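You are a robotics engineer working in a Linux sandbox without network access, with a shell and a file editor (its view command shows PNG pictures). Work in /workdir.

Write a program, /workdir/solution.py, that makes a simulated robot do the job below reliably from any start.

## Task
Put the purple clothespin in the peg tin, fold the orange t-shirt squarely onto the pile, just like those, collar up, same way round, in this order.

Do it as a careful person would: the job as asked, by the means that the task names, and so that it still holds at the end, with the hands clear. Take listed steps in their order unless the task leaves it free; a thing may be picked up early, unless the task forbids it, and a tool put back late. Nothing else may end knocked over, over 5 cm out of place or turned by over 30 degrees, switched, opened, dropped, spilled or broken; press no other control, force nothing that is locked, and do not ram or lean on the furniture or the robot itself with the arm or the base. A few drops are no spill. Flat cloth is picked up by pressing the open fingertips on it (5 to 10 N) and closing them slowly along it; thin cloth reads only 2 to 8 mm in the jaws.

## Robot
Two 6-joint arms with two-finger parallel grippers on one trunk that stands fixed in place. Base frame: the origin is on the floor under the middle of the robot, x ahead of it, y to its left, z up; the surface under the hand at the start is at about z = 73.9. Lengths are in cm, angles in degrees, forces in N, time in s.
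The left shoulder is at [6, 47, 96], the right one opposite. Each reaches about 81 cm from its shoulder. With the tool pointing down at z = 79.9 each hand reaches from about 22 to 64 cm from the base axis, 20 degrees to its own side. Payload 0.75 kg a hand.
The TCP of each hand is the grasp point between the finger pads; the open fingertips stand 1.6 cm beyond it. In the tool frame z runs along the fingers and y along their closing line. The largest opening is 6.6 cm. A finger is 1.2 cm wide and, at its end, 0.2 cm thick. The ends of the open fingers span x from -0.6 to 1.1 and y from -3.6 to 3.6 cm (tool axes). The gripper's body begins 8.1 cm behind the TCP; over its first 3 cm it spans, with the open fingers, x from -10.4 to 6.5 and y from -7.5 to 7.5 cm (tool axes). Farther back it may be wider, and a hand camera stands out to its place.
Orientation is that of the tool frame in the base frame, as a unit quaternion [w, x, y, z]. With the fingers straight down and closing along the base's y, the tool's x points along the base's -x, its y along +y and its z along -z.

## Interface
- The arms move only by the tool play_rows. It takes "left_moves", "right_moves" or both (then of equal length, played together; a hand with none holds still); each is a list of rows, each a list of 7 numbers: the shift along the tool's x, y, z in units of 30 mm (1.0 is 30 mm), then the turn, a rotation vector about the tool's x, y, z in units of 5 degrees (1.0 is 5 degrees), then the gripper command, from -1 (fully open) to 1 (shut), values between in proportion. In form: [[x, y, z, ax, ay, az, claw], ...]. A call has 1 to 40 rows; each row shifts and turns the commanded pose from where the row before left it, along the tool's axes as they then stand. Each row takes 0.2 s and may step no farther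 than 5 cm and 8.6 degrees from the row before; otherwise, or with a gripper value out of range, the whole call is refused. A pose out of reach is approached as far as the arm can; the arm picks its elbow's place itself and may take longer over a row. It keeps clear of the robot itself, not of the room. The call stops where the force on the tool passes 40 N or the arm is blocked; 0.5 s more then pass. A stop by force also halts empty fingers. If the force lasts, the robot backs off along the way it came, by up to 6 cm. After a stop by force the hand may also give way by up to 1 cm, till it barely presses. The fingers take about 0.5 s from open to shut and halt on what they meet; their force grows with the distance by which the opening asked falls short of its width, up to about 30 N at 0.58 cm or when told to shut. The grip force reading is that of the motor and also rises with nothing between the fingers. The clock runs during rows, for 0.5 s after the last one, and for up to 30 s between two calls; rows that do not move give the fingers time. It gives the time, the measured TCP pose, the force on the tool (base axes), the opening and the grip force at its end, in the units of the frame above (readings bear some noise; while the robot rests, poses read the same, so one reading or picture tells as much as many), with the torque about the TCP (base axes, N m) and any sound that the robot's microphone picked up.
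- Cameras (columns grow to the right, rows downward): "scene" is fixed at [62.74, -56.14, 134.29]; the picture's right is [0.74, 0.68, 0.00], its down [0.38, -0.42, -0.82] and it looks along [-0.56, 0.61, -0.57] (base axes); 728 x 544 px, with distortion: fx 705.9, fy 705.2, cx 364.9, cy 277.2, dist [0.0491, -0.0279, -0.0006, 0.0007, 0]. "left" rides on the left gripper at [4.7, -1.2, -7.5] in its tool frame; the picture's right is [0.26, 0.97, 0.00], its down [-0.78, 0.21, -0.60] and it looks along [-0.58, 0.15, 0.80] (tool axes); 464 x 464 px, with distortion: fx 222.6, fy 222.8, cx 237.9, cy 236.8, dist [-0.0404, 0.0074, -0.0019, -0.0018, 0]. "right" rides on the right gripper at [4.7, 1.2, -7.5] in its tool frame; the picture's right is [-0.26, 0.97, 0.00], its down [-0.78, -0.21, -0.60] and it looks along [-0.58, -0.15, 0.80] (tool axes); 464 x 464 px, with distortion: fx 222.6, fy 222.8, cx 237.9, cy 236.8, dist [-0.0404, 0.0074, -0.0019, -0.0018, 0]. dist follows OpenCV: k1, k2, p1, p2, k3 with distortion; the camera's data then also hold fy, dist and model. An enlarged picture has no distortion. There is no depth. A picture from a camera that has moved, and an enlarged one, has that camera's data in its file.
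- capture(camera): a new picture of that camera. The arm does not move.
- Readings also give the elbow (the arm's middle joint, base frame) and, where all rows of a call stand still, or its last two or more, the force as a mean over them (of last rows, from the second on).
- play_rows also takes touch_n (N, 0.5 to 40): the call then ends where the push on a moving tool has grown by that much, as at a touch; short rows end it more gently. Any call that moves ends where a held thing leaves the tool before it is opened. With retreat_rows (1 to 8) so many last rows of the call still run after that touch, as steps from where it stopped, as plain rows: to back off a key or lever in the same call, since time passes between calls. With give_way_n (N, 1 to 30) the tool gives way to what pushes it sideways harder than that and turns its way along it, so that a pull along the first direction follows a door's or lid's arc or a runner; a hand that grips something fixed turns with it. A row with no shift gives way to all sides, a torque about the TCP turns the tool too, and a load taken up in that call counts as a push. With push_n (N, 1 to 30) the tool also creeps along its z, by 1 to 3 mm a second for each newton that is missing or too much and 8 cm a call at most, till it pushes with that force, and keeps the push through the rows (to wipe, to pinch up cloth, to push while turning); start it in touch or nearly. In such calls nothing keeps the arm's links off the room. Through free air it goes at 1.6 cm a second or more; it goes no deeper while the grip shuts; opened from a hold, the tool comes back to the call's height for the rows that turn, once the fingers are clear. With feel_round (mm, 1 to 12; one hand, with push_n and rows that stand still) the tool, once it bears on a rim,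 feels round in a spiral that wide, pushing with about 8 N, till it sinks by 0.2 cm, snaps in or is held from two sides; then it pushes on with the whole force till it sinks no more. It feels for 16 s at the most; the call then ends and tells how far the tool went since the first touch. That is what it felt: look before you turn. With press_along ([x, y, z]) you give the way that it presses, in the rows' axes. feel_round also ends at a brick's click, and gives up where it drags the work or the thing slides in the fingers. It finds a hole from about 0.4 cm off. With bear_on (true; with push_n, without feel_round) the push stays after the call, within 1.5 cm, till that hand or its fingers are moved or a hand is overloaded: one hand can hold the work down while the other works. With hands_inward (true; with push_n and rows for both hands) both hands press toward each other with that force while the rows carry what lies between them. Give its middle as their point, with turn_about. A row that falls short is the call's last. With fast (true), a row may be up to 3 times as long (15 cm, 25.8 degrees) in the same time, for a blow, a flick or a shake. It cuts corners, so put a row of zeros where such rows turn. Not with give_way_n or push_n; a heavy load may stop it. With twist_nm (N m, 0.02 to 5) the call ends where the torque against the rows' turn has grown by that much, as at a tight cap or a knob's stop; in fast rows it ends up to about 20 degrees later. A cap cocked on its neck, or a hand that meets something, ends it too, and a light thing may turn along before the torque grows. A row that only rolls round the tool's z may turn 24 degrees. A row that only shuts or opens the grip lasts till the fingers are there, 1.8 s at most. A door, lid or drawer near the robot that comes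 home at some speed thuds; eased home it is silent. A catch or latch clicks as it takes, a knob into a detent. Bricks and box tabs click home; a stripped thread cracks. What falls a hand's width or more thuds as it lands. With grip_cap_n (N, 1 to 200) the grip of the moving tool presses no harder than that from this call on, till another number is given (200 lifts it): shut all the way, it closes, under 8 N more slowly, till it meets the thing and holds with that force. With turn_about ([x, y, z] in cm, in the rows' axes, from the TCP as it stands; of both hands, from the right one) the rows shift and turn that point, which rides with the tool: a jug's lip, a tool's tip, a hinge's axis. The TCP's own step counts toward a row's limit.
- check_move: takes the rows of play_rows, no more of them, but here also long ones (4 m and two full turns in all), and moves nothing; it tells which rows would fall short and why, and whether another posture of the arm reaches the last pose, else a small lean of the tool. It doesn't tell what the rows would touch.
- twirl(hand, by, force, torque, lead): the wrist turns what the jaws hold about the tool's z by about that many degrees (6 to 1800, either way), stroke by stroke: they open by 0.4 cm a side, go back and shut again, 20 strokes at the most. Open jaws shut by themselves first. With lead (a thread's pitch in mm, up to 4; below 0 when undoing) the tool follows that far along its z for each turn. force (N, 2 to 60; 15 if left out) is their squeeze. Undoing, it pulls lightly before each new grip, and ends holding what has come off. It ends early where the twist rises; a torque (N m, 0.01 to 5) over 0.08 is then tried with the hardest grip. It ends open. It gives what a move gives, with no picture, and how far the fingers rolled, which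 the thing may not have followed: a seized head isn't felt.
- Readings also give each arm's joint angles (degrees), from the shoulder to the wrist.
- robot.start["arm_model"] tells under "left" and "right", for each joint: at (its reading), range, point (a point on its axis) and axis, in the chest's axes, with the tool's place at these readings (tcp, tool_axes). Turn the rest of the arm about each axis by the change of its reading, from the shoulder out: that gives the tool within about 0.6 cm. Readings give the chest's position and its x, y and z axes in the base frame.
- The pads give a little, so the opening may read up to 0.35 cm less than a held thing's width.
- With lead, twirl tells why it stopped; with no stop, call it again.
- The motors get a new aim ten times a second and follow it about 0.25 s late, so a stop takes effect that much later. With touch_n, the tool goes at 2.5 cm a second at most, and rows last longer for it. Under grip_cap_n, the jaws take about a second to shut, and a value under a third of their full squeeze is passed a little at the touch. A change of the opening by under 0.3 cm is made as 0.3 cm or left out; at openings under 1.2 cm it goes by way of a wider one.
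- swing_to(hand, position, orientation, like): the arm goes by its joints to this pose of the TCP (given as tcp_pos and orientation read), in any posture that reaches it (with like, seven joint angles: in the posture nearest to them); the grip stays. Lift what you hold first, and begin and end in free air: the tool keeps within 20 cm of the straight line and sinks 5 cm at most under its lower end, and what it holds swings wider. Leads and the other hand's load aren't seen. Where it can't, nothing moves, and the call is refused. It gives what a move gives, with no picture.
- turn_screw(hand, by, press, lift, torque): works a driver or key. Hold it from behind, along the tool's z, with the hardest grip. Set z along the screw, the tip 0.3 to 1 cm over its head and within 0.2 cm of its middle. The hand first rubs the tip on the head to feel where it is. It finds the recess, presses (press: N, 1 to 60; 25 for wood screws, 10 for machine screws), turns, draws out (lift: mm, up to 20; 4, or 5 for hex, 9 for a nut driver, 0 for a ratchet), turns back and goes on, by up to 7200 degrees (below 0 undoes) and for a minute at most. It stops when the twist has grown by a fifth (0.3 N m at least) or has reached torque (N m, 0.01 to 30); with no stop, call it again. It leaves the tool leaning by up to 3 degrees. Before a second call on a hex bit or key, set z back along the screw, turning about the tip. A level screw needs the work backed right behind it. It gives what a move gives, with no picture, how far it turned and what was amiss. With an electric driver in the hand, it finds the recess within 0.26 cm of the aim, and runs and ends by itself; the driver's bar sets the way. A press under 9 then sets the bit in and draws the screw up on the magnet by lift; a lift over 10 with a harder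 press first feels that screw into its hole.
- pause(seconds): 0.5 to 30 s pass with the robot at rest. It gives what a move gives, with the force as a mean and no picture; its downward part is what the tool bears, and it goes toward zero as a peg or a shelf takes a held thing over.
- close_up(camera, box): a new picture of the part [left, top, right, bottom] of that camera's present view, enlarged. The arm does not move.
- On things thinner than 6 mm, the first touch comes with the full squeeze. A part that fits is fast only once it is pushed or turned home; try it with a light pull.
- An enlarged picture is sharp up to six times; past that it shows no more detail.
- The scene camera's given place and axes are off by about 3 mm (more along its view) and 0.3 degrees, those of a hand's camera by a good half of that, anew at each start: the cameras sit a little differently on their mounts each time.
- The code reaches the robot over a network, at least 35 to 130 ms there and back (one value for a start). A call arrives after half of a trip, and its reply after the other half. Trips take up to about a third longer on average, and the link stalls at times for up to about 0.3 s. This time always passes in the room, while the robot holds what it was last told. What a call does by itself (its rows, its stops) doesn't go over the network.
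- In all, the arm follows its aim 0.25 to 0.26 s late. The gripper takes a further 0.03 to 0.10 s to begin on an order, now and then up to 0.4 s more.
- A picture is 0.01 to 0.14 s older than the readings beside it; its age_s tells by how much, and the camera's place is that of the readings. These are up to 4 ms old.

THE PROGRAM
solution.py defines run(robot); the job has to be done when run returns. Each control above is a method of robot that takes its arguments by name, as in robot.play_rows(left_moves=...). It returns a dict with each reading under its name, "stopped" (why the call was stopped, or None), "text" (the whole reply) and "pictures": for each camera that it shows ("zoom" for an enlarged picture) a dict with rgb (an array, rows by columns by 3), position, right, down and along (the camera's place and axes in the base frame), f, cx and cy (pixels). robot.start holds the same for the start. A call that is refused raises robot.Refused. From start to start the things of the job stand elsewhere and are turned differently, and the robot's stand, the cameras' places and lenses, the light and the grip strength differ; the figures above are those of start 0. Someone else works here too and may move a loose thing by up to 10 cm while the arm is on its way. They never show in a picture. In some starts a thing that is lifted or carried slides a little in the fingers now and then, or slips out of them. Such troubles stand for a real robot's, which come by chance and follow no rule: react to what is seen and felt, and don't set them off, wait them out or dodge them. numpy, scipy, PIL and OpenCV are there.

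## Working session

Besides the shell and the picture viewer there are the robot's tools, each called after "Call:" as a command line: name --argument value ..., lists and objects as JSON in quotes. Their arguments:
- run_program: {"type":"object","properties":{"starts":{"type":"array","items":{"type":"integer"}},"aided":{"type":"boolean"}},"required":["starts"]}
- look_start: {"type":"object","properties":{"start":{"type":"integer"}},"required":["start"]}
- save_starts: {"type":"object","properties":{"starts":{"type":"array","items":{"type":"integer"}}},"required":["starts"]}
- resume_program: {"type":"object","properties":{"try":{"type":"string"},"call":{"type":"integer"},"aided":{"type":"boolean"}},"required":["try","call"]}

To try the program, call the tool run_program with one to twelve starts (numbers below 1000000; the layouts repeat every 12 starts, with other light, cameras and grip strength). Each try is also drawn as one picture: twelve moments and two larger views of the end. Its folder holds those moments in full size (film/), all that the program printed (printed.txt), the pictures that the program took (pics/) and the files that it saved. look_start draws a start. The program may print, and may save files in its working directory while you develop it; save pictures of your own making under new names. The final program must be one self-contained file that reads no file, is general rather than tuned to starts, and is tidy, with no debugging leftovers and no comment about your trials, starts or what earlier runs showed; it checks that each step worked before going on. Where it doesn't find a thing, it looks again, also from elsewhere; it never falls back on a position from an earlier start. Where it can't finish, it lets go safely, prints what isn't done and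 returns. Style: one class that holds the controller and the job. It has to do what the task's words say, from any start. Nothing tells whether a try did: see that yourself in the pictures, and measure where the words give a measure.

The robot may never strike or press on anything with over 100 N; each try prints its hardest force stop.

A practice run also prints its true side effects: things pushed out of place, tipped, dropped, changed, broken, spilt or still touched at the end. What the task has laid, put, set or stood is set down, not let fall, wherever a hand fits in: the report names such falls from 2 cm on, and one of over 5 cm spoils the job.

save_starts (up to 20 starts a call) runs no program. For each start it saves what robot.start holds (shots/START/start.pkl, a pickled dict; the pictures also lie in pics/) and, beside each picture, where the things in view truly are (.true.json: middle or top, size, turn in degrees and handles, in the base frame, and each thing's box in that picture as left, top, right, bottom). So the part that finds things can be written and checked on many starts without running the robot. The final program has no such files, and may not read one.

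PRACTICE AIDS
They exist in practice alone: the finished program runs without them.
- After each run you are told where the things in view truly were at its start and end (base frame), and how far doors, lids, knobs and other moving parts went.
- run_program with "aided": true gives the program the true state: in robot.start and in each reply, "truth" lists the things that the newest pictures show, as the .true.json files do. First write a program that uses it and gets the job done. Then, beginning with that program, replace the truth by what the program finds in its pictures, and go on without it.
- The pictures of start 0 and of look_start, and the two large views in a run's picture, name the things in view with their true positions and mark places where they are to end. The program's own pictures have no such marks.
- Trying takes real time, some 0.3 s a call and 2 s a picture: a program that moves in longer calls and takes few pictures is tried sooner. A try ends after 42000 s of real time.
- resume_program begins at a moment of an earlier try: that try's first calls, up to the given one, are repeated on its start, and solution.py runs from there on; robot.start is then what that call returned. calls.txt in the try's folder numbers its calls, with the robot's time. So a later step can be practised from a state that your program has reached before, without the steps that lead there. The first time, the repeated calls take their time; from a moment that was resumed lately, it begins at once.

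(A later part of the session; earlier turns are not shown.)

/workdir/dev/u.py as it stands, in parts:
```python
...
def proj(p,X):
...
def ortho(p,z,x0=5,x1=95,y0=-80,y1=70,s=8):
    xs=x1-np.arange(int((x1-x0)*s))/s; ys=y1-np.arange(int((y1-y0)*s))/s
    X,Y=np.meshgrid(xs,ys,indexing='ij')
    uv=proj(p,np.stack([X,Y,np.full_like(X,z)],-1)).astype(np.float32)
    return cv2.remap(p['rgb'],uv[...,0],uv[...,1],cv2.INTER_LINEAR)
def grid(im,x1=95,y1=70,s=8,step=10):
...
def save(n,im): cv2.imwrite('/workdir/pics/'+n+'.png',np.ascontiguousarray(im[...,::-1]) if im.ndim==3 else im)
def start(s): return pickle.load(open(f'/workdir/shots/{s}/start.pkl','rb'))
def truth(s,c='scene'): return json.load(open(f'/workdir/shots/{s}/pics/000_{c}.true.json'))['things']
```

Call:
run_program --starts '[1]' --aided true

```text
start 1: the program ran to its end; ended at 29 s after 30 calls; force stops 0; side effects: none; picture: runs/003_start1/film.png
truly, at the start (base frame, cm): purple clothespin middle [29.1, 24.8, 74.3], turned 60.0 degrees; peg tin top [26.7, -49.7, 74.3], turned -179.0 degrees; orange t-shirt middle [46.8, -11.0, 74.1], its own corners (two of the hem, then the upper outer ends) [[22.4, -25.9, 74.0], [24.9, 7.3, 74.1], [60.1, 13.3, 74.1], [56.4, -37.1, 74.1]], the middle of its top edge [67.0, -12.5, 74.0], 100% lying open; folded child t-shirt middle [50.0, -51.2, 77.0], turned -111.0 degrees; folded child t-shirt middle [49.9, -50.8, 74.8], turned -113.0 degrees; peg tin middle [26.7, -49.7, 75.9], turned -89.0 degrees; clothespin jaw middle [29.9, 24.5, 74.3], turned to -0.0 degrees (shut 0.0, open 14.0)
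truly, at the end (base frame, cm): purple clothespin middle [29.1, 24.8, 74.3], turned 60.0 degrees; peg tin top [26.7, -49.7, 74.3], turned -179.0 degrees; orange t-shirt middle [46.1, -10.3, 74.3], its own corners (two of the hem, then the upper outer ends) [[22.0, -22.5, 74.0], [32.9, 7.8, 74.1], [54.1, 11.4, 74.1], [54.4, -35.1, 74.1]], the middle of its top edge [66.3, -11.2, 74.0], 89% lying open; clothespin jaw middle [29.9, 24.5, 74.3], turned to -0.0 degrees (shut 0.0, open 14.0)
truly, parts that move: clothespin jaw turns from 0 (shut) to 14 (open) degrees: -0 at the start, -0 to -0 on the way, -0 at the end
0.0, 95.98]
chest axes: [[1.0, 0.0, 0.0001], [0.0, 1.0, 0.0], [-0.0001, 0.0, 1.0]]
stopped in row 7 (left hand): the force on the tool changed by as much as was asked; the commanded pose now lies on the row's line, as far along as the tool got
13 zero t=13.5 stop=None
    l p=[41.07  2.62 75.79] d=[0.   0.   0.01] dr=[0. 0. 0.] F=[2.1, -3.1, 3.1] gap=6.6 g=0.0 q=[51.6, 58.0, 0.0, 53.8, 0.4, 67.9, 51.2]
14 pinch t=20.9 stop=None
    l p=[41.34  2.21 75.77] d=[ 0.27 -0.41 -0.01] dr=[-0.8 -0.8  0.1] F=[1.0, -1.0, 9.5] gap=0.41 g=32.6 q=[51.7, 58.2, 0.0, 53.4, 0.2, 67.0, 51.6]
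time_s: 20.9
left_tcp_pos: [41.34, 2.21, 75.77]
left_orientation: [0.007, 0.0, 1.0, -0.011]
left_force: [1.0, -1.0, 9.5]
left_mean force: [-0.52, 0.6, 7.49]
left_torque: [-0.11, -0.02, 0.0]
left_finger_gap: 0.41
left_grasp_force: 32.6
left_joint angles: [51.7, 58.2, 0.0, 53.4, 0.2, 67.0, 51.6]
left_elbow: [23.81, 24.5, 106.81]
right_tcp_pos: [30.06, -34.84, 119.8]
right_orientation: [-0.004, -0.002, 1.0, -0.003]
right_force: [1.0, -0.1, -0.1]
right_mean force: [0.73, 0.07, 0.88]
right_torque: [-0.03, 0.03, -0.01]
right_finger_gap: 6.6
right_grasp_force: 0.0
right_joint angles: [26.9, -10.9, 0.0, 74.8, -0.2, 116.7, 26.6]
right_elbow: [6.2, -46.92, 126.59]
left joints allow a turn about the tool's z of: [220.0, -120.0]
chest position: [0.0, -0.0, 95.98]
chest axes: [[1.0, 0.0, 0.0001], [0.0, 1.0, 0.0], [-0.0001, 0.0, 1.0]]
15 snap left t=None stop=None
16 snap scene t=None stop=None
17 go t=23.0 stop=None
    l p=[41.14  0.83 80.16] d=[-0.2   0.62 -0.61] dr=[ 1.1  0.9 -0. ] F=[-3.6, 4.0, 0.3] gap=0.37 g=33.0 q=[52.7, 58.6, 0.0, 43.7, 0.2, 77.7, 52.6]
18 snap left t=None stop=None
19 snap scene t=None stop=None
20 go t=24.6 stop=None
    l p=[41.27 -1.94 81.53] d=[-0.07  1.85 -1.24] dr=[ 1.1  0.9 -0. ] F=[-1.3, 2.7, -0.6] gap=0.37 g=33.1 q=[54.2, 71.4, 0.0, 15.6, 0.2, 93.0, 54.1]
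21 snap scene t=None stop=None
22 go t=25.5 stop=None
    l p=[41.11 -1.83 80.02] d=[-0.23  6.96  2.25] dr=[1.6 1.3 0.1] F=[1.3, -3.2, -1.4] gap=0.37 g=32.8 q=[54.2, 71.5, 0.0, 18.2, 0.3, 90.8, 54.2]
23 snap scene t=None stop=None
24 go t=28.2 stop=None
    l p=[41.16 -1.8  79.98] d=[-0.18  6.99  2.21] dr=[1.6 1.3 0.1] F=[-2.1, 3.8, 0.4] gap=3.3 g=0.1 q=[54.2, 71.7, 0.0, 18.0, 0.1, 90.9, 54.2]
25 go t=29.0 stop=None
    l p=[40.96 -1.57 82.35] d=[ -0.38   7.22 -15.42] dr=[2.1 1.6 0.2] F=[0.2, -0.6, -1.3] gap=3.3 g=0.1 q=[54.2, 71.0, 0.0, 14.8, 0.3, 95.3, 54.3]
26 snap scene t=None stop=None
wall 122.32347702980042
```

```bash
cd /workdir; ls -R runs | tail -60
```

```text
runs/002_start1/pics:
000_left.json
000_left.png
000_right.json
000_right.png
000_scene.json
000_scene.png

runs/003_start1:
calls.txt
film
film.png
log.pkl
pics
printed.txt
solution.py

runs/003_start1/film:
00_0s.png
01_5s.png
02_6s.png
03_12s.png
04_21s.png
05_21s.png
06_21s.png
07_23s.png
08_25s.png
09_26s.png
10_29s.png
11_29s.png

runs/003_start1/pics:
000_left.json
000_left.png
000_right.json
000_right.png
000_scene.json
000_scene.png
007_left.json
007_left.png
008_right.json
008_right.png
009_scene.json
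009_scene.png
016_left.json
016_left.png
022_left.json
022_left.png
023_scene.json
023_scene.png
025_left.json
025_left.png
026_scene.json
026_scene.png
028_scene.json
028_scene.png
030_scene.json
030_scene.png
033_scene.json
033_scene.png
```

```bash
cd /workdir; head -c 7500 runs/003_start1/printed.txt; cat runs/003_start1/calls.txt | cut -c1-150
```

```text
1 zero t=0.8 stop=None
    l p=[ 28.93   0.66 105.17] d=[ 0.01 -0.02 -0.03] dr=[-0.  -0.1 -0. ] F=[1.3, -2.7, 1.7] gap=6.6 g=0.1 q=[63.7, 40.2, 0.0, 30.2, 0.1, 111.0, 63.3]
    r p=[ 42.49 -37.14 101.47] d=[0. 0. 0.] dr=[0. 0. 0.] F=[-0.2, 0.7, 0.5] gap=6.6 g=0.0 q=[15.1, 4.9, 0.0, 92.7, 0.1, 83.7, 15.0]
2 zero t=1.6 stop=None
    l p=[ 28.93   0.66 105.17] d=[ 0.01 -0.02 -0.03] dr=[-0.  -0.1 -0. ] F=[0.8, -2.3, 1.9] gap=6.6 g=0.1 q=[63.7, 40.2, 0.0, 30.2, 0.1, 111.0, 63.3]
    r p=[ 42.49 -37.14 101.47] d=[0. 0. 0.] dr=[0. 0. 0.] F=[0.4, -0.1, 0.0] gap=6.6 g=0.1 q=[15.1, 4.9, 0.0, 92.7, 0.1, 83.7, 15.0]
3 zero t=2.4 stop=None
    l p=[ 28.93   0.66 105.17] d=[ 0.01 -0.02 -0.03] dr=[0. 0. 0.] F=[1.3, -3.2, 0.7] gap=6.6 g=0.1 q=[63.7, 40.2, 0.0, 30.2, 0.1, 111.0, 63.3]
    r p=[ 42.49 -37.14 101.47] d=[0. 0. 0.] dr=[0. 0. 0.] F=[0.1, -0.5, 0.1] gap=6.6 g=0.0 q=[15.1, 4.9, 0.0, 92.7, 0.1, 83.7, 15.0]
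time_s: 2.4
left_tcp_pos: [28.93, 0.66, 105.17]
left_orientation: [-0.006, 0.003, 1.0, 0.011]
left_force: [1.3, -3.2, 0.7]
left_mean force: [1.48, -3.06, 1.37]
left_torque: [0.04, 0.03, -0.03]
left_finger_gap: 6.6
left_grasp_force: 0.1
left_joint angles: [63.7, 40.2, 0.0, 30.2, 0.1, 111.0, 63.3]
left_elbow: [16.59, 25.59, 115.11]
right_tcp_pos: [42.49, -37.14, 101.47]
right_orientation: [-0.01, -0.001, 1.0, -0.003]
right_force: [0.1, -0.5, 0.1]
right_mean force: [0.04, -0.23, -0.54]
right_torque: [0.0, -0.05, -0.03]
right_finger_gap: 6.6
right_grasp_force: 0.0
right_joint angles: [15.1, 4.9, 0.0, 92.7, 0.1, 83.7, 15.0]
right_elbow: [14.2, -44.79, 125.42]
left joints allow a turn about the tool's z of: [230.0, -110.0]
right joints allow a turn about the tool's z of: [160.0, -190.0]
chest position: [0.01, -0.0, 95.98]
chest axes: [[1.0, 0.0, 0.0], [0.0, 1.0, 0.0], [0.0, 0.0, 1.0]] ['stopped', 'text', 'time_s', 'left_tcp_pos', 'left_orientation', 'left_force', 'left_mean force', 'left_torque', 'left_finger_gap', 'left_grasp_force', 'left_joint angles', 'left_elbow', 'right_tcp_pos', 'right_orientation', 'right_force', 'right_mean force', 'right_torque', 'right_finger_gap', 'right_grasp_force', 'right_joint angles', 'right_elbow', "left joints allow a turn about the tool's z of", "right joints allow a turn about the tool's z of", 'chest position', 'chest axes', 'truth', 'pictures'] []
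4 go t=4.4 stop=None
    l p=[ 29.81  19.71 119.73] d=[-0.19 -0.29 -0.27] dr=[ 0.3  0.7 -0. ] F=[-0.9, -0.2, -2.0] gap=6.6 g=0.1 q=[48.7, 8.8, 0.0, 51.3, 0.4, 120.6, 48.9]
    r p=[ 30.01 -34.81 119.72] d=[ 0.01  0.19 -0.28] dr=[-0.3  0.6  0.2] F=[0.6, 0.1, -1.6] gap=6.6 g=0.0 q=[26.9, -10.8, 0.0, 74.9, -0.1, 116.7, 26.6]
5 zero t=5.2 stop=None
    l p=[ 29.74  19.74 119.82] d=[-0.26 -0.26 -0.18] dr=[ 0.2  0.7 -0.1] F=[1.3, -1.6, 1.8] gap=6.6 g=0.1 q=[48.7, 8.7, 0.0, 51.2, 0.5, 120.7, 48.8]
    r p=[ 30.01 -34.83 119.8 ] d=[ 0.01  0.17 -0.2 ] dr=[-0.3  0.6  0.2] F=[0.3, 0.0, -1.0] gap=6.6 g=0.0 q=[26.9, -10.8, 0.0, 74.8, -0.1, 116.8, 26.6]
wall 2.656769275665283
6 snap left t=None stop=None
7 snap right t=None stop=None
8 snap scene t=None stop=None
taken
wall 4.2146759033203125
left hand would fall short: row 1 (row 1: the arm is stretched; short by 21.0 cm and 0.0 degrees; no clear posture reaches the last pose from here) ['stopped', 'text', 'left hand would fall short', 'truth', 'pictures']
every row is in reach ['stopped', 'text', 'every row is in reach', 'truth', 'pictures']
left hand would fall short: row 1 (row 1: joint 2 at its end (1 is at the shoulder); short by 2.4 cm and 2.0 degrees; no clear posture reaches the last pose from here) ['stopped', 'text', 'left hand would fall short', 'truth', 'pictures']
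left hand would fall short: row 1 (row 1: joint 6 at its end (1 is at the shoulder); short by 8.9 cm and 34.0 degrees; another posture of the arm reaches the last pose) ['stopped', 'text', 'left hand would fall short', 'truth', 'pictures']
9 go t=9.0 stop=None
    l p=[40.82  2.91 78.12] d=[-0.08  0.11  0.27] dr=[ 0.   0.5 -0.2] F=[-2.3, 4.1, 0.8] gap=6.6 g=0.0 q=[51.6, 55.2, 0.0, 54.5, 0.4, 70.6, 51.2]
10 zero t=10.2 stop=None
    l p=[40.86  2.85 78.09] d=[-0.04  0.05  0.24] dr=[-0.1  0.5 -0.2] F=[-1.3, 3.1, 1.1] gap=6.6 g=0.1 q=[51.6, 55.4, 0.0, 54.3, 0.4, 70.5, 51.2]
11 snap left t=None stop=None
12 touch t=12.3 stop=stopped in row 7 (left hand): the force on the tool changed by as much as was asked; the commanded pose now lies on the row's line, as far along as the tool got
    l p=[41.07  2.62 75.78] d=[ 0.17 -0.18  1.93] dr=[-0.5  0.  -0.1] F=[0.9, -1.6, 4.7] gap=6.6 g=0.2 q=[51.6, 58.0, 0.0, 53.8, 0.4, 67.9, 51.2]
time_s: 12.3
left_tcp_pos: [41.07, 2.62, 75.78]
left_orientation: [0.0, 0.001, 1.0, -0.004]
left_force: [0.9, -1.6, 4.7]
left_torque: [0.02, 0.05, 0.01]
left_finger_gap: 6.6
left_grasp_force: 0.2
left_joint angles: [51.6, 58.0, 0.0, 53.8, 0.4, 67.9, 51.2]
left_elbow: [23.8, 24.59, 106.91]
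right_tcp_pos: [30.06, -34.84, 119.8]
right_orientation: [-0.004, -0.002, 1.0, -0.003]
right_force: [0.5, 0.7, 1.3]
right_torque: [0.0, 0.07, 0.03]
right_finger_gap: 6.6
right_grasp_force: 0.1
right_joint angles: [26.9, -10.9, 0.0, 74.8, -0.2, 116.7, 26.6]
right_elbow: [6.2, -46.92, 126.59]
left joints allow a turn about the tool's z of: [220.0, -120.0]
chest position: [0.0, -0.0, 95.98]
chest axes: [[1.0, 0.0, 0.0001], [0.0, 1.0, 0.0], [-0.0001, 0.0, 1.0]]
stopped in row 7 (left hand): the force on the tool changed by as much as was asked; the commanded pose now lies on the row's line, as far along as the tool got
13 zero t=13.5 stop=None
    l p=[41.07  2.62 75.79] d=[0.   0.   0.01] dr=[0. 0. 0.] F=[2.1, -3.1, 3.1] gap=6.6 g=0.0 q=[51.6, 58.0, 0.0, 53.8, 0.4, 67.9, 51.2]
14 pinch t=20.9 stop=None
    l p=[41.34  2.21 75.77] d=[ 0.27 -0.41 -0.01] dr=[-0.8 -0.8  0.1] F=[1.0, -1.0, 9.5] gap=0.41 g=32.6 q=[51.7, 58.2, 0.0, 53.4, 0.2, 67.0, 51.6]
time_s: 20.9
left_tcp_pos: [41.34, 2.21, 75.77]
left_orientation: [0.007, 0.0, 1.0, -0.011]
left_force: [1.0, -1.0, 9.5]
left_mean force: [-0.52, 0.6, 7.49]
left_torque: [-0.11, -0.02, 0.0]
left_finger_gap: 0.41
left_grasp_force: 32.6
left_joint angles: [51.7, 58.2, 0.0, 53.4, 0.2, 67.0, 51.6]
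left_elbow: [23.81, 24.5, 106.81]
right_tcp_pos: [30.06, -34.84, 119.8]
right_orientation: [-0.004, -0.002, 1.0, -0.003]
right_force: [1.0, -0.1, -0.1]
right_mean force: [0.73, 0.07, 0.88]
right_torque: [-0.03, 0.03, -0.01]
right_finger_gap: 6.6
right_grasp_force: 0.0
right_joint angles: [26.9, -10.9, 0.0, 74.8, -0.2, 116.7, 26.6]
right_elbow: [6.2, -46.92, 126.59]
left joints allow a turn about the tool's z of: [220.0, -120.0]
chest position: [0.0, -0.0, 95.98]
chest axes: [[1.0, 0.0, 0.0001], [0.0, 1.0, 0.0], [-0.0001, 0.0, 1.0]]
15 snap left t=None stop=None
16 snap scene t=None stop=None
17 go t=23.0 stop=None
    l p=[41.14  0.83 80.16] d=[-0.2   0.62 -0.61] dr=[ 1.1  0.9 -0. ] F=[-3.6, 4.0, 0.3] gap=0.37 g=33.0 q=[52.7, 58.6, 0.0, 43.7, 0.2, 77.7, 52.6]
18 snap left t=None stop=None
19 snap scene t=None stop=None
20 go t=24.6 stop=None
    l p=[41.27 -1.94 81.53] d=[-0.07  1.85 -1.24] dr=[ 1.1  0.9 -0. ] F=[-1.3, 2.7, -0.6] gap=0.37 g=33.1 q=[54.2, 71.4, 0.0, 15.6, 0.2, 93.0, 54.1]
21 snap scene t=None stop=None
22 go t=25.5 stop=None
    l p=[41.11 -1.83 80.02] d=[-0.23  6.96  2.25] dr=[1.6 1.3 0.1] F=[1.3, -3.2, -1.4] gap=0.37 g=32.8 q=[54.2, 71.5, 0.0, 18.2, 0.3, 90.8, 54.2]
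23 snap scene t=None stop=None
24 go t=28.2 stop=None
    l p=[41.16 -1.8  79.98] d=[-0.18  6.99  2.21] dr=[1.6 1.3 0.1] F=[-2.1, 3.8, 0.4] gap=3.3 g=0.1 q=[54.2, 711 0.8 s play_rows
2 1.6 s play_rows
3 2.4 s play_rows
4 4.4 s play_rows
5 5.2 s play_rows
6 5.3 s capture
7 5.4 s capture
8 5.5 s capture
9 5.7 s check_move
10 5.8 s check_move
11 5.9 s check_move
12 6.0 s check_move
13 9.0 s play_rows
14 10.2 s play_rows
15 10.3 s capture
16 12.3 s play_rows
17 13.5 s play_rows
18 20.9 s play_rows
19 21.0 s capture
20 21.1 s capture
21 23.0 s play_rows
22 23.1 s capture
23 23.2 s capture
24 24.6 s play_rows
25 24.7 s capture
26 25.5 s play_rows
27 25.6 s capture
28 28.2 s play_rows
29 29.0 s play_rows
30 29.1 s capture
```

View /workdir/runs/003_start1/film.png

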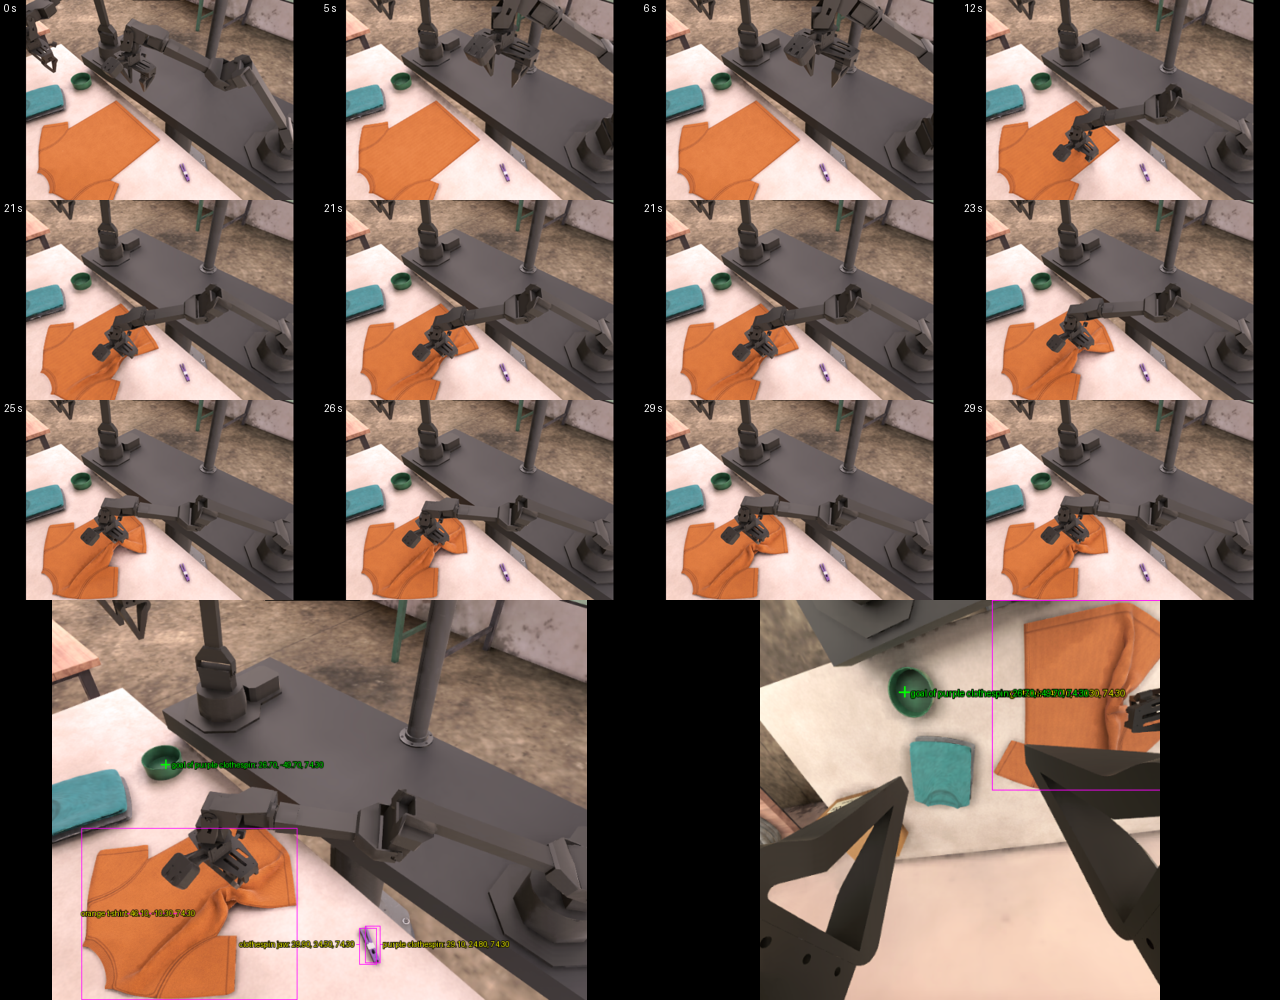

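```bash
cd /workdir; cat > dev/mont.py <<'EOF'
import sys,cv2,numpy as np,glob,os
def mont(files,out='/workdir/pics/a.png',W=1600,H=400):
    rows=[[]];w=0
    for f in files:
        i=cv2.imread(f); i=cv2.resize(i,(int(i.shape[1]*H/i.shape[0]),H),interpolation=cv2.INTER_AREA)
        cv2.putText(i,os.path.basename(f)[:-4],(3,14),0,.5,(0,255,255),1)
        if w+i.shape[1]>W: rows.append([]);w=0
        rows[-1].append(i);w+=i.shape[1]
    R=[np.hstack(r) for r in rows]; W=max(r.shape[1] for r in R)
    cv2.imwrite(out,np.vstack([np.pad(r,((0,0),(0,W-r.shape[1]),(0,0))) for r in R]))
if __name__=='__main__':
    a=sys.argv[1:];H=400
    if a[0].isdigit(): H=int(a.pop(0))
    mont(a,H=H,W=1610)
EOF
python3 dev/mont.py runs/003_start1/pics/0{07,08,16,22,23,25,26,33}*.png
```

```text
(no output)
```

View /workdir/pics/a.png

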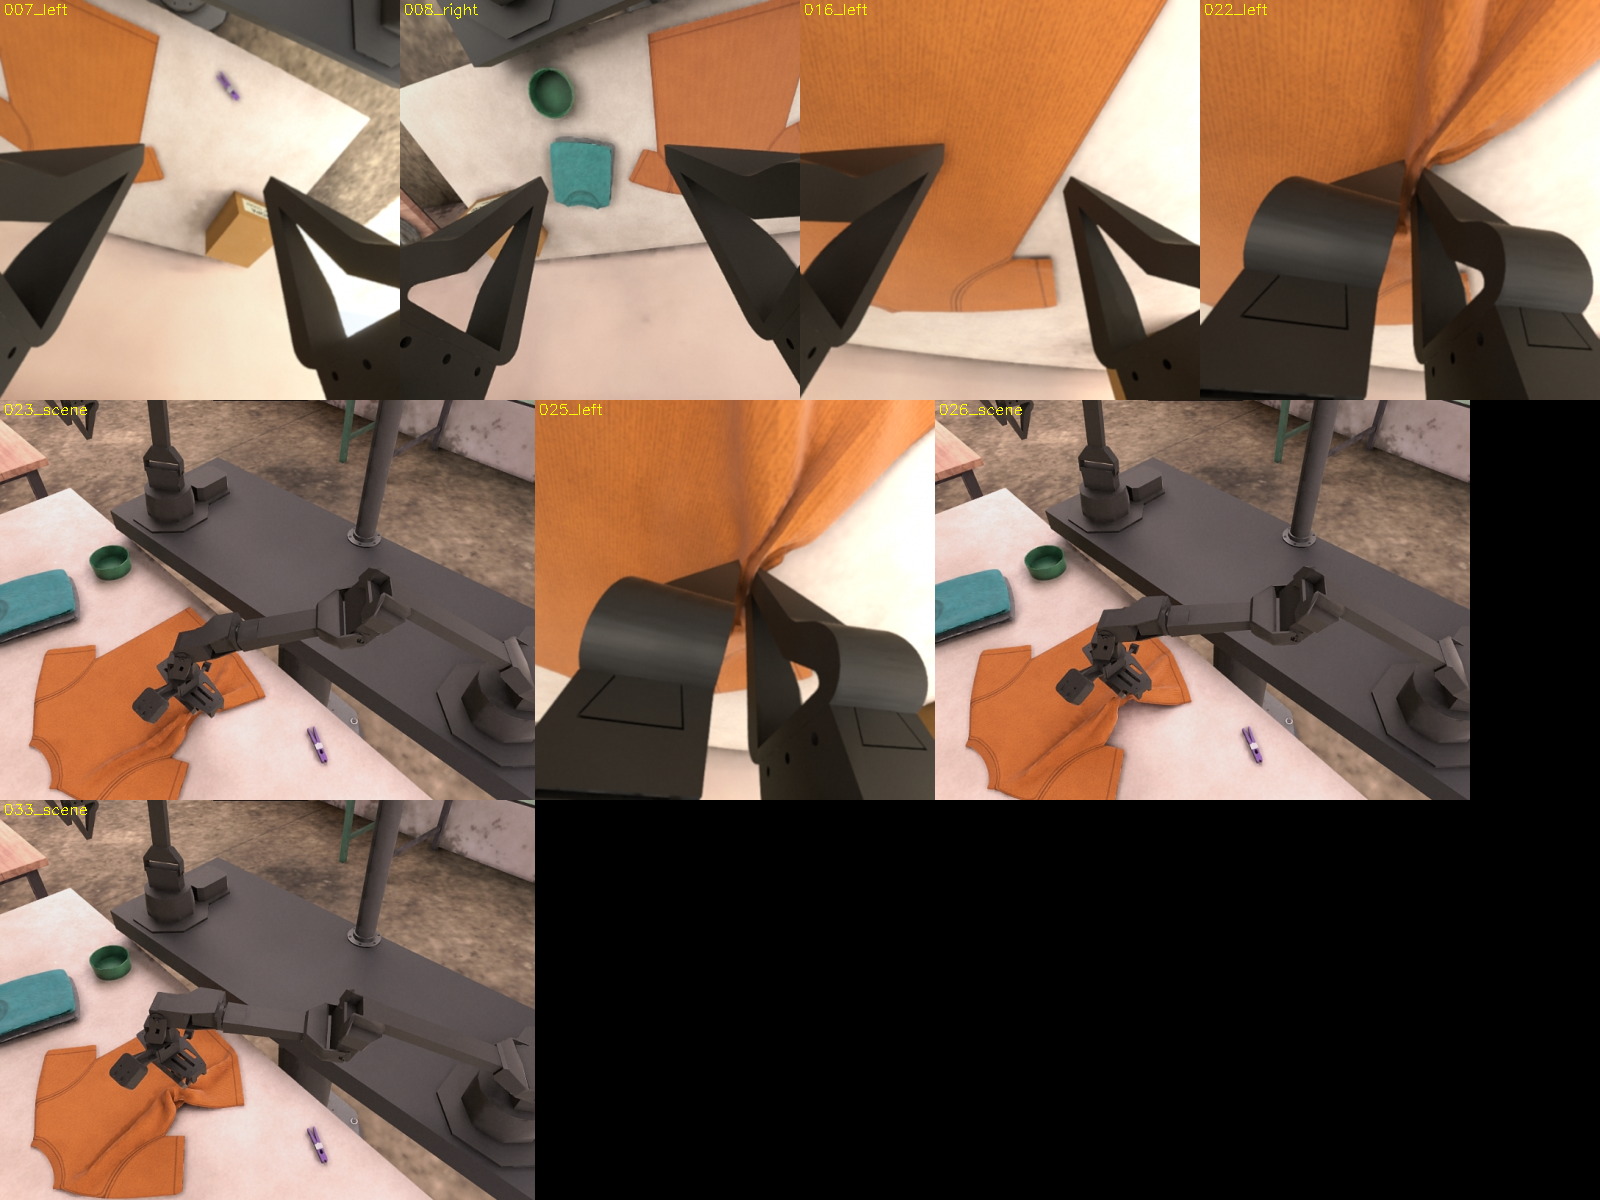

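```bash
cd /workdir/dev; python3 -c "
from u import *
ims=[]
for s in [2,1,4]:
    d=start(s); t=truth(s)
    sh=[x for x in t if x['name']=='orange t-shirt'][0]
    C=np.array(sh['own_corners']); o=(C[0]+C[1])/2; u=np.array(sh['neck'])-o; u[2]=0; u/=np.linalg.norm(u); v=np.array([-u[1],u[0],0])
    print([((c-o)@u,(c-o)@v) for c in C])
    U,V=np.meshgrid(50-np.arange(550)/10,30-np.arange(600)/10,indexing='ij')
    X=o+U[...,None]*u+V[...,None]*v
    p=d['pictures']['scene']; uv=proj(p,X).astype(np.float32)
    ims.append(grid(cv2.remap(p['rgb'],uv[...,0],uv[...,1],cv2.INTER_LINEAR),50,30,10,5))
top=np.hstack(ims)
ims=[grid(ortho(start(s)['pictures']['scene'],83.3,-20,40,-75,75,4),40,75,4) for s in [0,1,2,6,7,11]]
save('a',np.vstack([top,np.hstack(ims[:3]),np.hstack(ims[3:])]))
"
```

```text
[(np.float64(-0.006625738822028293), np.float64(-16.654802793776486)), (np.float64(0.006625738822031845), np.float64(16.654802793776486)), (np.float64(34.52442039679218), np.float64(25.26711096001203)), (np.float64(34.594710843425894), np.float64(-25.191635152561076))]
[(np.float64(-0.024558325158133956), np.float64(-16.6469786114077)), (np.float64(0.02455832515813422), np.float64(16.646978611407697)), (np.float64(34.687340228918735), np.float64(25.222032587466774)), (np.float64(34.70770005820674), np.float64(-25.313594305620757))]
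[(np.float64(-0.05624741786487977), np.float64(-16.65741085006861)), (np.float64(0.05624741786487977), np.float64(16.65741085006861)), (np.float64(34.66101757724518), np.float64(25.206672936147292)), (np.float64(34.57719338030428), np.float64(-25.21864782142456))]
```

View /workdir/pics/a.png

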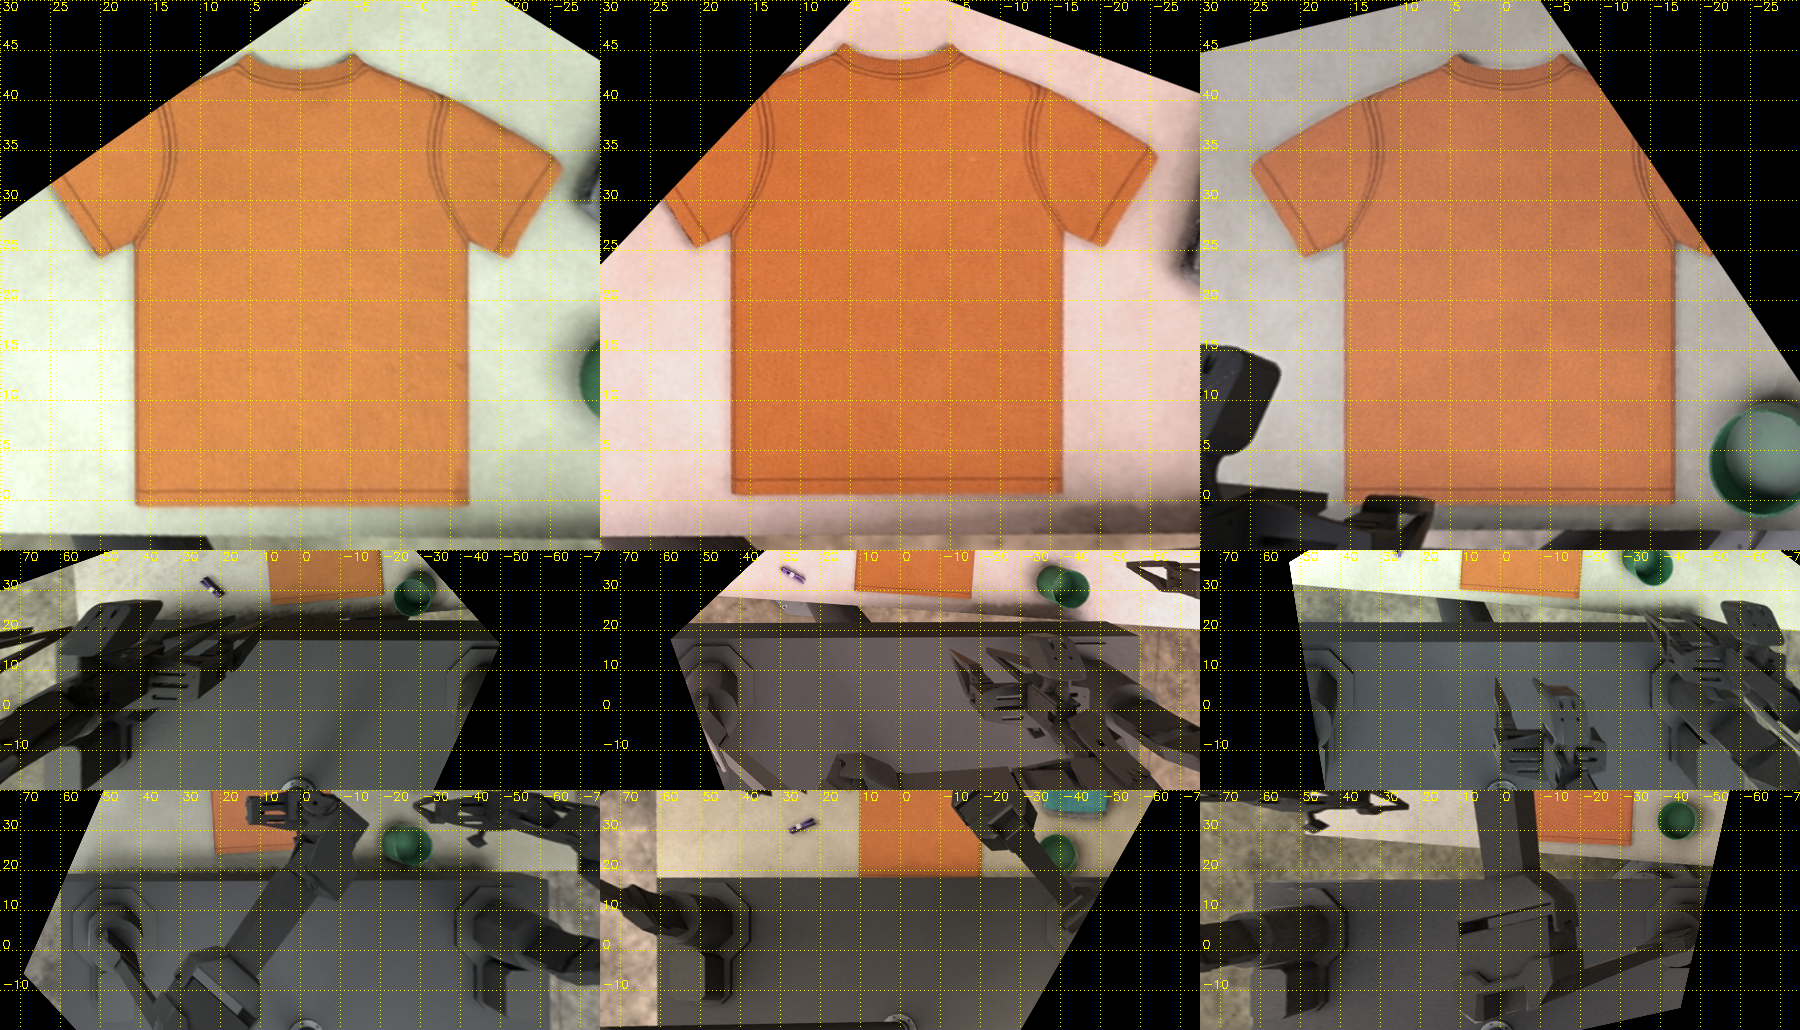

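```bash
cd /workdir; cat > dev/base.py <<'EOF'
import time, pickle
import numpy as np
import cv2
from scipy.spatial.transform import Rotation as Rot

HANDS = ("left", "right")
SHOULDER = {"left": np.array([6., 47., 96.]), "right": np.array([6., -47., 96.])}
DOWN = Rot.from_matrix(np.diag([-1., 1., -1.]))
UP = np.array([0., 0., 1.])
TIP = 1.6

def heading(deg):
    return np.array([np.cos(np.radians(deg)), np.sin(np.radians(deg)), 0.])

def leaned(R, lean, toward):
    return Rot.from_rotvec(np.radians(lean) * heading(toward - 90)) * R

def tool(yaw=0., lean=0., toward=0.):
    return leaned(Rot.from_euler("z", yaw, degrees=True) * DOWN, lean, toward)

def margin(h, tip, R):
    w = np.asarray(tip) - (20 + TIP) * R.apply(UP) - SHOULDER[h]
    r, z = np.hypot(w[0], w[1]), w[2]
    low = np.radians(10.)
    if np.arctan2(z, r) > low:
        return 60.4 - np.hypot(r, z)
    return 29.9 - np.hypot(max(r - 30.6 * np.cos(low), 0), z - 30.6 * np.sin(low))

def azimuth(h, p):
    d = np.asarray(p) - SHOULDER[h]
    return np.degrees(np.arctan2(d[1], d[0]))

def reach(h, tip, R, toward=None, spare=1.2):
    toward = azimuth(h, tip) if toward is None else toward
    best = (-99, R)
    for lean in np.arange(0, 60, .5):
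        S = leaned(R, lean, toward); m = margin(h, tip, S)
        if m >= spare: return S
        if m > best[0]: best = (m, S)
    print("  !! reach", h, np.round(tip, 1), best[0])
    return best[1]

class Ctl:
    def __init__(self, robot):
        self.robot = robot
        self.last = robot.start
        self.truth = {}
        self.log = []
        self.n = 0
        self.t0 = time.time()
        if "left_tcp_pos" not in self.last:
            self.last = robot.pause(seconds=.5); self.n += 1
        self.cmd = {h: self.pose(h) for h in HANDS}
        self.gap = {h: (self.last[h+"_finger_gap"] if self.last[h+"_grasp_force"] < 5 else 0.) for h in HANDS}
        self.keep(robot.start); self.keep(self.last)
    def keep(self, r):
        for x in r.get("truth", []):
            if "centre" in x and not (x["name"].startswith("folded") and x["foot_top_z"][1]-x["foot_top_z"][0] > 2.25): self.truth[x["name"]] = x
    def pose(self, h):
        q = self.last[h + "_orientation"]; R = Rot.from_quat(q[1:] + q[:1])
        return np.array(self.last[h + "_tcp_pos"], float) + TIP * R.apply(UP), R
    def note(self, r, tag, hands=HANDS):
        self.n += 1
        self.keep(r)
        if "left_tcp_pos" in r: self.last = r
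        self.log.append((tag, r, {h: (self.cmd[h][0].copy(), self.cmd[h][1].as_matrix()) for h in HANDS}))
        s = f"{self.n} {tag} t={r.get('time_s')} w={time.time()-self.t0:.0f} {r.get('stopped') or ''}"
        for h in hands:
            p, R = self.pose(h)
            s += f"\n    {h[0]} p={p.round(2)} d={(p-self.cmd[h][0]).round(2)} dr={np.degrees((R*self.cmd[h][1].inv()).as_rotvec()).round(1)} lean={np.degrees(np.arccos(-R.apply(UP)[2])):.0f} F={self.last[h+'_force']} gap={self.last[h+'_finger_gap']} g={self.last[h+'_grasp_force']}"
        extra = r["text"].split("chest axes")[-1].split("\n")[1:]
        print(s, *extra)
        return r
    def rows(self, h, path):
        p, R = self.cmd[h]; p = p - TIP * R.apply(UP); out = []
        for q, S, g in path:
            q = q - TIP * S.apply(UP)
            out.append([*(R.inv().apply(q - p) / 3), *(np.degrees((R.inv() * S).as_rotvec()) / 5), np.clip(1 - g / 3.3, -1, 1)])
            p, R = q, S
        return [[float(v) for v in r] for r in out]
    def play(self, paths, tag="play", **kw):
        n = len(next(iter(paths.values())))
        for i in range(0, n, 40):
            args = {h + "_moves": self.rows(h, P[i:i+40]) for h, P in paths.items()}
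            r = self.robot.play_rows(**args, **kw)
            for h, P in paths.items():
                e = P[i:i+40][-1]; self.cmd[h] = (np.array(e[0]), e[1]); self.gap[h] = e[2]
            self.note(r, tag, list(paths))
            for h in paths:
                p, R = self.cmd[h]; d = self.pose(h)[0] - p
                if "push_n" in kw:
                    a = R.apply(kw.get("press_along", UP)); self.cmd[h] = (p + a * (d @ a), R)
                elif r["stopped"] or np.linalg.norm(d) > 2: self.cmd[h] = self.pose(h)
            if r["stopped"]: break
        return r
    def through(self, ways, step=4., turn=8., hold=0, tag="go", **kw):
        """ways: hand -> list of (tip, R or None, gap or None)"""
        cur = {h: (*self.cmd[h], self.gap[h]) for h in ways}
        P = {h: [] for h in ways}
        for k in range(len(next(iter(ways.values())))):
            nxt = {}
            for h in ways:
                w = list(ways[h][k]) + [None] * 2
                nxt[h] = tuple(cur[h][i] if w[i] is None else w[i] for i in range(3))
            n = int(np.ceil(max([1e-3] + [np.linalg.norm(np.array(nxt[h][0]) - cur[h][0]) / step for h in ways] + [np.degrees((nxt[h][1] * cur[h][1].inv()).magnitude()) / turn for h in ways])))
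            for h in ways:
                p0, R0, _ = cur[h]; p0 = np.array(p0, float); w = (nxt[h][1] * R0.inv()).as_rotvec()
                P[h] += [(p0 + (np.array(nxt[h][0]) - p0) * t, Rot.from_rotvec(w * t) * R0, nxt[h][2]) for t in np.arange(1, n + 1) / n]
            cur = nxt
        return self.play({h: v + v[-1:] * hold for h, v in P.items()}, tag, **kw)
    def go(self, T, **kw):
        return self.through({h: [t] for h, t in T.items()}, **kw)
    def snap(self, *cams):
        for c in cams:
            r = self.robot.capture(camera=c)
            self.note(r, "snap " + c, [])
        return r["pictures"][c]
    def zoom(self, box):
        r = self.robot.close_up(camera="scene", box=box)
        self.note(r, "zoom", [])
    def pinch(self, hands, push=6):
        g0 = max(self.gap[h] for h in hands)
        gaps = [g0] * 3 + list(np.arange(g0 - .5, 1., -.5)) + [0, 0]
        return self.play({h: [(*self.cmd[h], g) for g in gaps] for h in hands}, "pinch", push_n=push)
    def shirt(self):
        s = self.truth["orange t-shirt"]; C = np.array(s["own_corners"])
        print("   shirt", s["own_corners"], s["neck"], s["top_z"])
        return C, np.array(s["neck"])
    def dump(self):
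        pickle.dump(self.log, open("log.pkl", "wb"))
EOF
cat > dev/e1.py <<'EOF'

BOX=[0,220,434,544]
def frame(o, yaw):
    return lambda u, v, w=0.: np.asarray(o) + u * heading(yaw) + v * heading(yaw + 90) + w * UP

def side(c, s, o, yaw, o2, yaw2):
    A, B = ("left", "right") if s > 0 else ("right", "left")
    F, G = frame(o, yaw), frame(o2, yaw2)
    pts = {A: (31., 22.8), B: (2., 15.7)}
    RA = reach(A, F(31, s * 22.8), tool(yaw + s * 10), toward=yaw + s * 10)
    RB = tool(yaw, np.clip((27 - F(2, s * 15.7)[0]) * 5, 0, 30), yaw + 180)
    print("margin", margin(B, F(2, s * 15.7), RB))
    R = {A: RA, B: RB}
    c.through({h: [(F(u, s * v, 7), reach(h, F(u, s * v, 7), R[h]), 3.2), (F(u, s * v, 1.), R[h])] for h, (u, v) in pts.items()}, hold=1)
    c.snap(A, B)
    c.pinch([A, B])
    c.snap(A, B); c.zoom(BOX)
    half = 9.3
    def at(Fr, y, h, ang, k=1.):
        u, v = pts[h]; L = v - half - .5
        p = Fr(u, s * (half + L * np.cos(np.radians(ang))), k * L * np.sin(np.radians(ang)) + ang / 180 * 1.2)
        return p, reach(h, p, tool(y, np.clip((27 - p[0]) * 5, 0, 30), y + 180))
    ways = {h: [at(frame(np.array(o) * (1 - t) + np.array(o2) * t, yaw + (yaw2 - yaw) * t), yaw + (yaw2 - yaw) * t, h, 25) for t in np.linspace(0, 1, 4)] for h in pts}
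    c.through(ways, step=2., tag="drag")
    c.zoom(BOX); c.shirt()
    c.through({h: [at(G, yaw2, h, a, .85) for a in range(45, 91, 15)] for h in pts}, step=2., tag="fold")
    c.zoom(BOX); c.shirt()
    c.through({h: [at(G, yaw2, h, a, .85) for a in range(105, 181, 15)] for h in pts}, step=2., tag="fold")
    c.zoom(BOX); c.shirt()
    out = -s * heading(yaw2 + 90)
    c.through({h: [(None, None, 2.5), (c.cmd[h][0] + out * 1.5 + UP * 2, reach(h, c.cmd[h][0] + out * 1.5 + UP * 2, c.cmd[h][1], spare=.3)), (c.cmd[h][0] + UP * 7, reach(h, c.cmd[h][0] + UP * 7, c.cmd[h][1]))] for h in pts}, step=2, tag="release")
    c.go({"left": ([30, 25, 100], tool()), "right": ([30, -25, 100], tool())}, step=4.5)
    c.zoom(BOX); c.snap("left"); c.shirt()

def run(robot):
    c = Ctl(robot)
    try:
        C, N = c.shirt(); z = C[0, 2] - .15
        o = (C[0] + C[1]) / 2; o[2] = z; yaw = np.degrees(np.arctan2(*(N - o)[[1, 0]]))
        c.go({"left": ([45, 20, 95], tool()), "right": ([30, -20, 95], tool())})
        side(c, 1, o, yaw, [26, -1, z], 8)
        C, N = c.shirt()
        yaw = np.degrees(np.arctan2(*(N - C[0])[[1, 0]]) - np.arctan2(16.65, 43.5)); o = C[0] + 16.65 * heading(yaw + 90); o[2] = z
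        print(o, yaw)
    finally:
        c.dump()
EOF
cat dev/base.py dev/e1.py > solution.py
```

```text
(no output)
```

Call:
run_program --starts '[1]' --aided true

```text
start 1: the program ran to its end; ended at 28 s after 18 calls; force stops 0; side effects: none; picture: runs/004_start1/film.png
truly, at the start (base frame, cm): purple clothespin middle [29.1, 24.8, 74.3], turned 60.0 degrees; peg tin top [26.7, -49.7, 74.3], turned -179.0 degrees; orange t-shirt middle [46.8, -11.0, 74.1], its own corners (two of the hem, then the upper outer ends) [[22.4, -25.9, 74.0], [24.9, 7.3, 74.1], [60.1, 13.3, 74.1], [56.4, -37.1, 74.1]], the middle of its top edge [67.0, -12.5, 74.0], 100% lying open; folded child t-shirt middle [50.0, -51.2, 77.0], turned -111.0 degrees; folded child t-shirt middle [49.9, -50.8, 74.8], turned -113.0 degrees; peg tin middle [26.7, -49.7, 75.9], turned -89.0 degrees; clothespin jaw middle [29.9, 24.5, 74.3], turned to -0.0 degrees (shut 0.0, open 14.0)
truly, at the end (base frame, cm): purple clothespin middle [29.1, 24.8, 74.3], turned 60.0 degrees; peg tin top [26.7, -49.7, 74.3], turned -179.0 degrees; orange t-shirt middle [48.5, -1.8, 74.4], its own corners (two of the hem, then the upper outer ends) [[28.1, -17.6, 74.0], [25.3, 1.3, 75.0], [59.9, 0.1, 76.8], [63.2, -20.4, 74.0]], the middle of its top edge [67.0, 6.1, 74.0], 71% lying open; clothespin jaw middle [29.9, 24.5, 74.3], turned to -0.0 degrees (shut 0.0, open 14.0); peg tin middle [26.7, -49.7, 75.9], turned -89.0 degrees; folded child t-shirt middle [50.0, -51.2, 77.0], turned -111.0 degrees; folded child t-shirt middle [49.9, -50.8, 74.8], turned -113.0 degrees
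truly, parts that move: clothespin jaw turns from 0 (shut) to 14 (open) degrees: -0 at the start, -0 to -0 on the way, -0 at the end
8  0.1  0. ] lean=13 F=[1.1, 0.3, 0.8] gap=3.2 g=0.1
    r p=[27.61  5.89 74.94] d=[ 0.81 -0.32  0.09] dr=[-0.7 -0.6 -0.1] lean=1 F=[-1.1, -2.5, 0.8] gap=3.2 g=0.1
3 snap left t=None w=3 
4 snap right t=None w=3 
5 pinch t=13.6 w=68 
    l p=[56.75 10.64 74.17] d=[ 0.51 -0.52 -0.68] dr=[-1.  -0.5 -0.1] lean=14 F=[-2.4, 2.8, 6.7] gap=0.37 g=7.4
    r p=[27.73  6.22 74.14] d=[ 0.93  0.01 -0.71] dr=[ 0.  -1.1 -0.4] lean=0 F=[0.2, -0.5, 6.5] gap=0.27 g=12.6
6 snap left t=None w=70 
7 snap right t=None w=71 
8 zoom t=None w=73 
9 drag t=17.0 w=96 
    l p=[53.25 23.52 77.4 ] d=[-0.52 -0.67 -2.11] dr=[-0.2  1.5 -0.5] lean=1 F=[3.5, -2.3, -1.6] gap=0.34 g=7.1
    r p=[26.84 13.13 75.42] d=[ 0.9  -0.65 -1.09] dr=[-1.5 -0.5 -0.8] lean=14 F=[-2.2, -5.1, 0.3] gap=0.24 g=12.1
10 zoom t=None w=97 
   shirt [[28.0, -18.0, 74.0], [24.8, 12.4, 76.3], [54.1, 26.4, 77.0], [62.5, -21.4, 74.1]] [67.6, 4.8, 74.0] 78.4
11 fold t=19.5 w=113 
    l p=[55.74 13.07 86.6 ] d=[0.33 0.55 1.1 ] dr=[-0.1 -0.4  0.3] lean=6 F=[-4.6, 2.8, -0.3] gap=0.34 g=7.1
    r p=[26.87  8.12 77.07] d=[ 0.19 -0.37 -2.39] dr=[-1.6 -0.3  0.1] lean=1 F=[1.6, 6.3, -0.4] gap=0.2 g=11.3
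12 zoom t=None w=115 
   shirt [[28.1, -17.5, 74.0], [25.0, 7.9, 78.1], [57.9, 14.8, 84.8], [63.2, -20.4, 74.0]] [66.9, 6.1, 74.0] 87.4
13 fold t=22.8 w=140 
    l p=[58.28  0.24 76.38] d=[1.07 0.59 1.33] dr=[-0.2 -1.3  0.9] lean=36 F=[0.8, -1.0, 1.6] gap=0.34 g=6.4
    r p=[27.61  3.14 76.15] d=[0.1  0.49 1.1 ] dr=[ 0.6 -0.2 -0.2] lean=1 F=[1.4, 2.8, -0.2] gap=0.2 g=11.2
14 zoom t=None w=142 
   shirt [[28.1, -17.6, 74.0], [25.7, 2.9, 77.2], [60.2, 1.0, 75.6], [63.2, -20.4, 74.0]] [67.0, 6.1, 74.0] 77.8
15 release t=24.9 w=154 
    l p=[5.747e+01 4.000e-02 8.140e+01] d=[ 0.26  0.39 -0.65] dr=[ 0.6 -0.5  0.3] lean=34 F=[3.9, -4.3, -1.9] gap=2.52 g=0.1
    r p=[27.84  2.23 81.67] d=[ 0.33 -0.41 -0.38] dr=[-0.6  0.3 -0.3] lean=1 F=[0.3, 0.2, -2.3] gap=2.52 g=0.1
16 go t=27.6 w=156 
    l p=[ 30.48  25.3  100.35] d=[0.48 0.3  0.35] dr=[-0.5 -1.4  1.3] lean=1 F=[1.4, -1.7, 0.8] gap=2.52 g=0.0
    r p=[ 29.92 -24.69 100.61] d=[-0.08  0.31  0.61] dr=[ 1.1 -0.1 -0.3] lean=1 F=[1.4, 1.7, 1.0] gap=2.52 g=0.2
17 zoom t=None w=157 
18 snap left t=None w=158 
   shirt [[28.1, -17.6, 74.0], [25.3, 1.3, 75.0], [59.9, 0.1, 76.8], [63.2, -20.4, 74.0]] [67.0, 6.1, 74.0] 77.8
   shirt [[28.1, -17.6, 74.0], [25.3, 1.3, 75.0], [59.9, 0.1, 76.8], [63.2, -20.4, 74.0]] [67.0, 6.1, 74.0] 77.8
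[25.09227768 -1.22391663 73.85      ] 10.407272245181085
```

```bash
cd /workdir; python3 dev/mont.py $(ls runs/004_start1/pics/*.png | tail -n +4)
```

```text
(no output)
```

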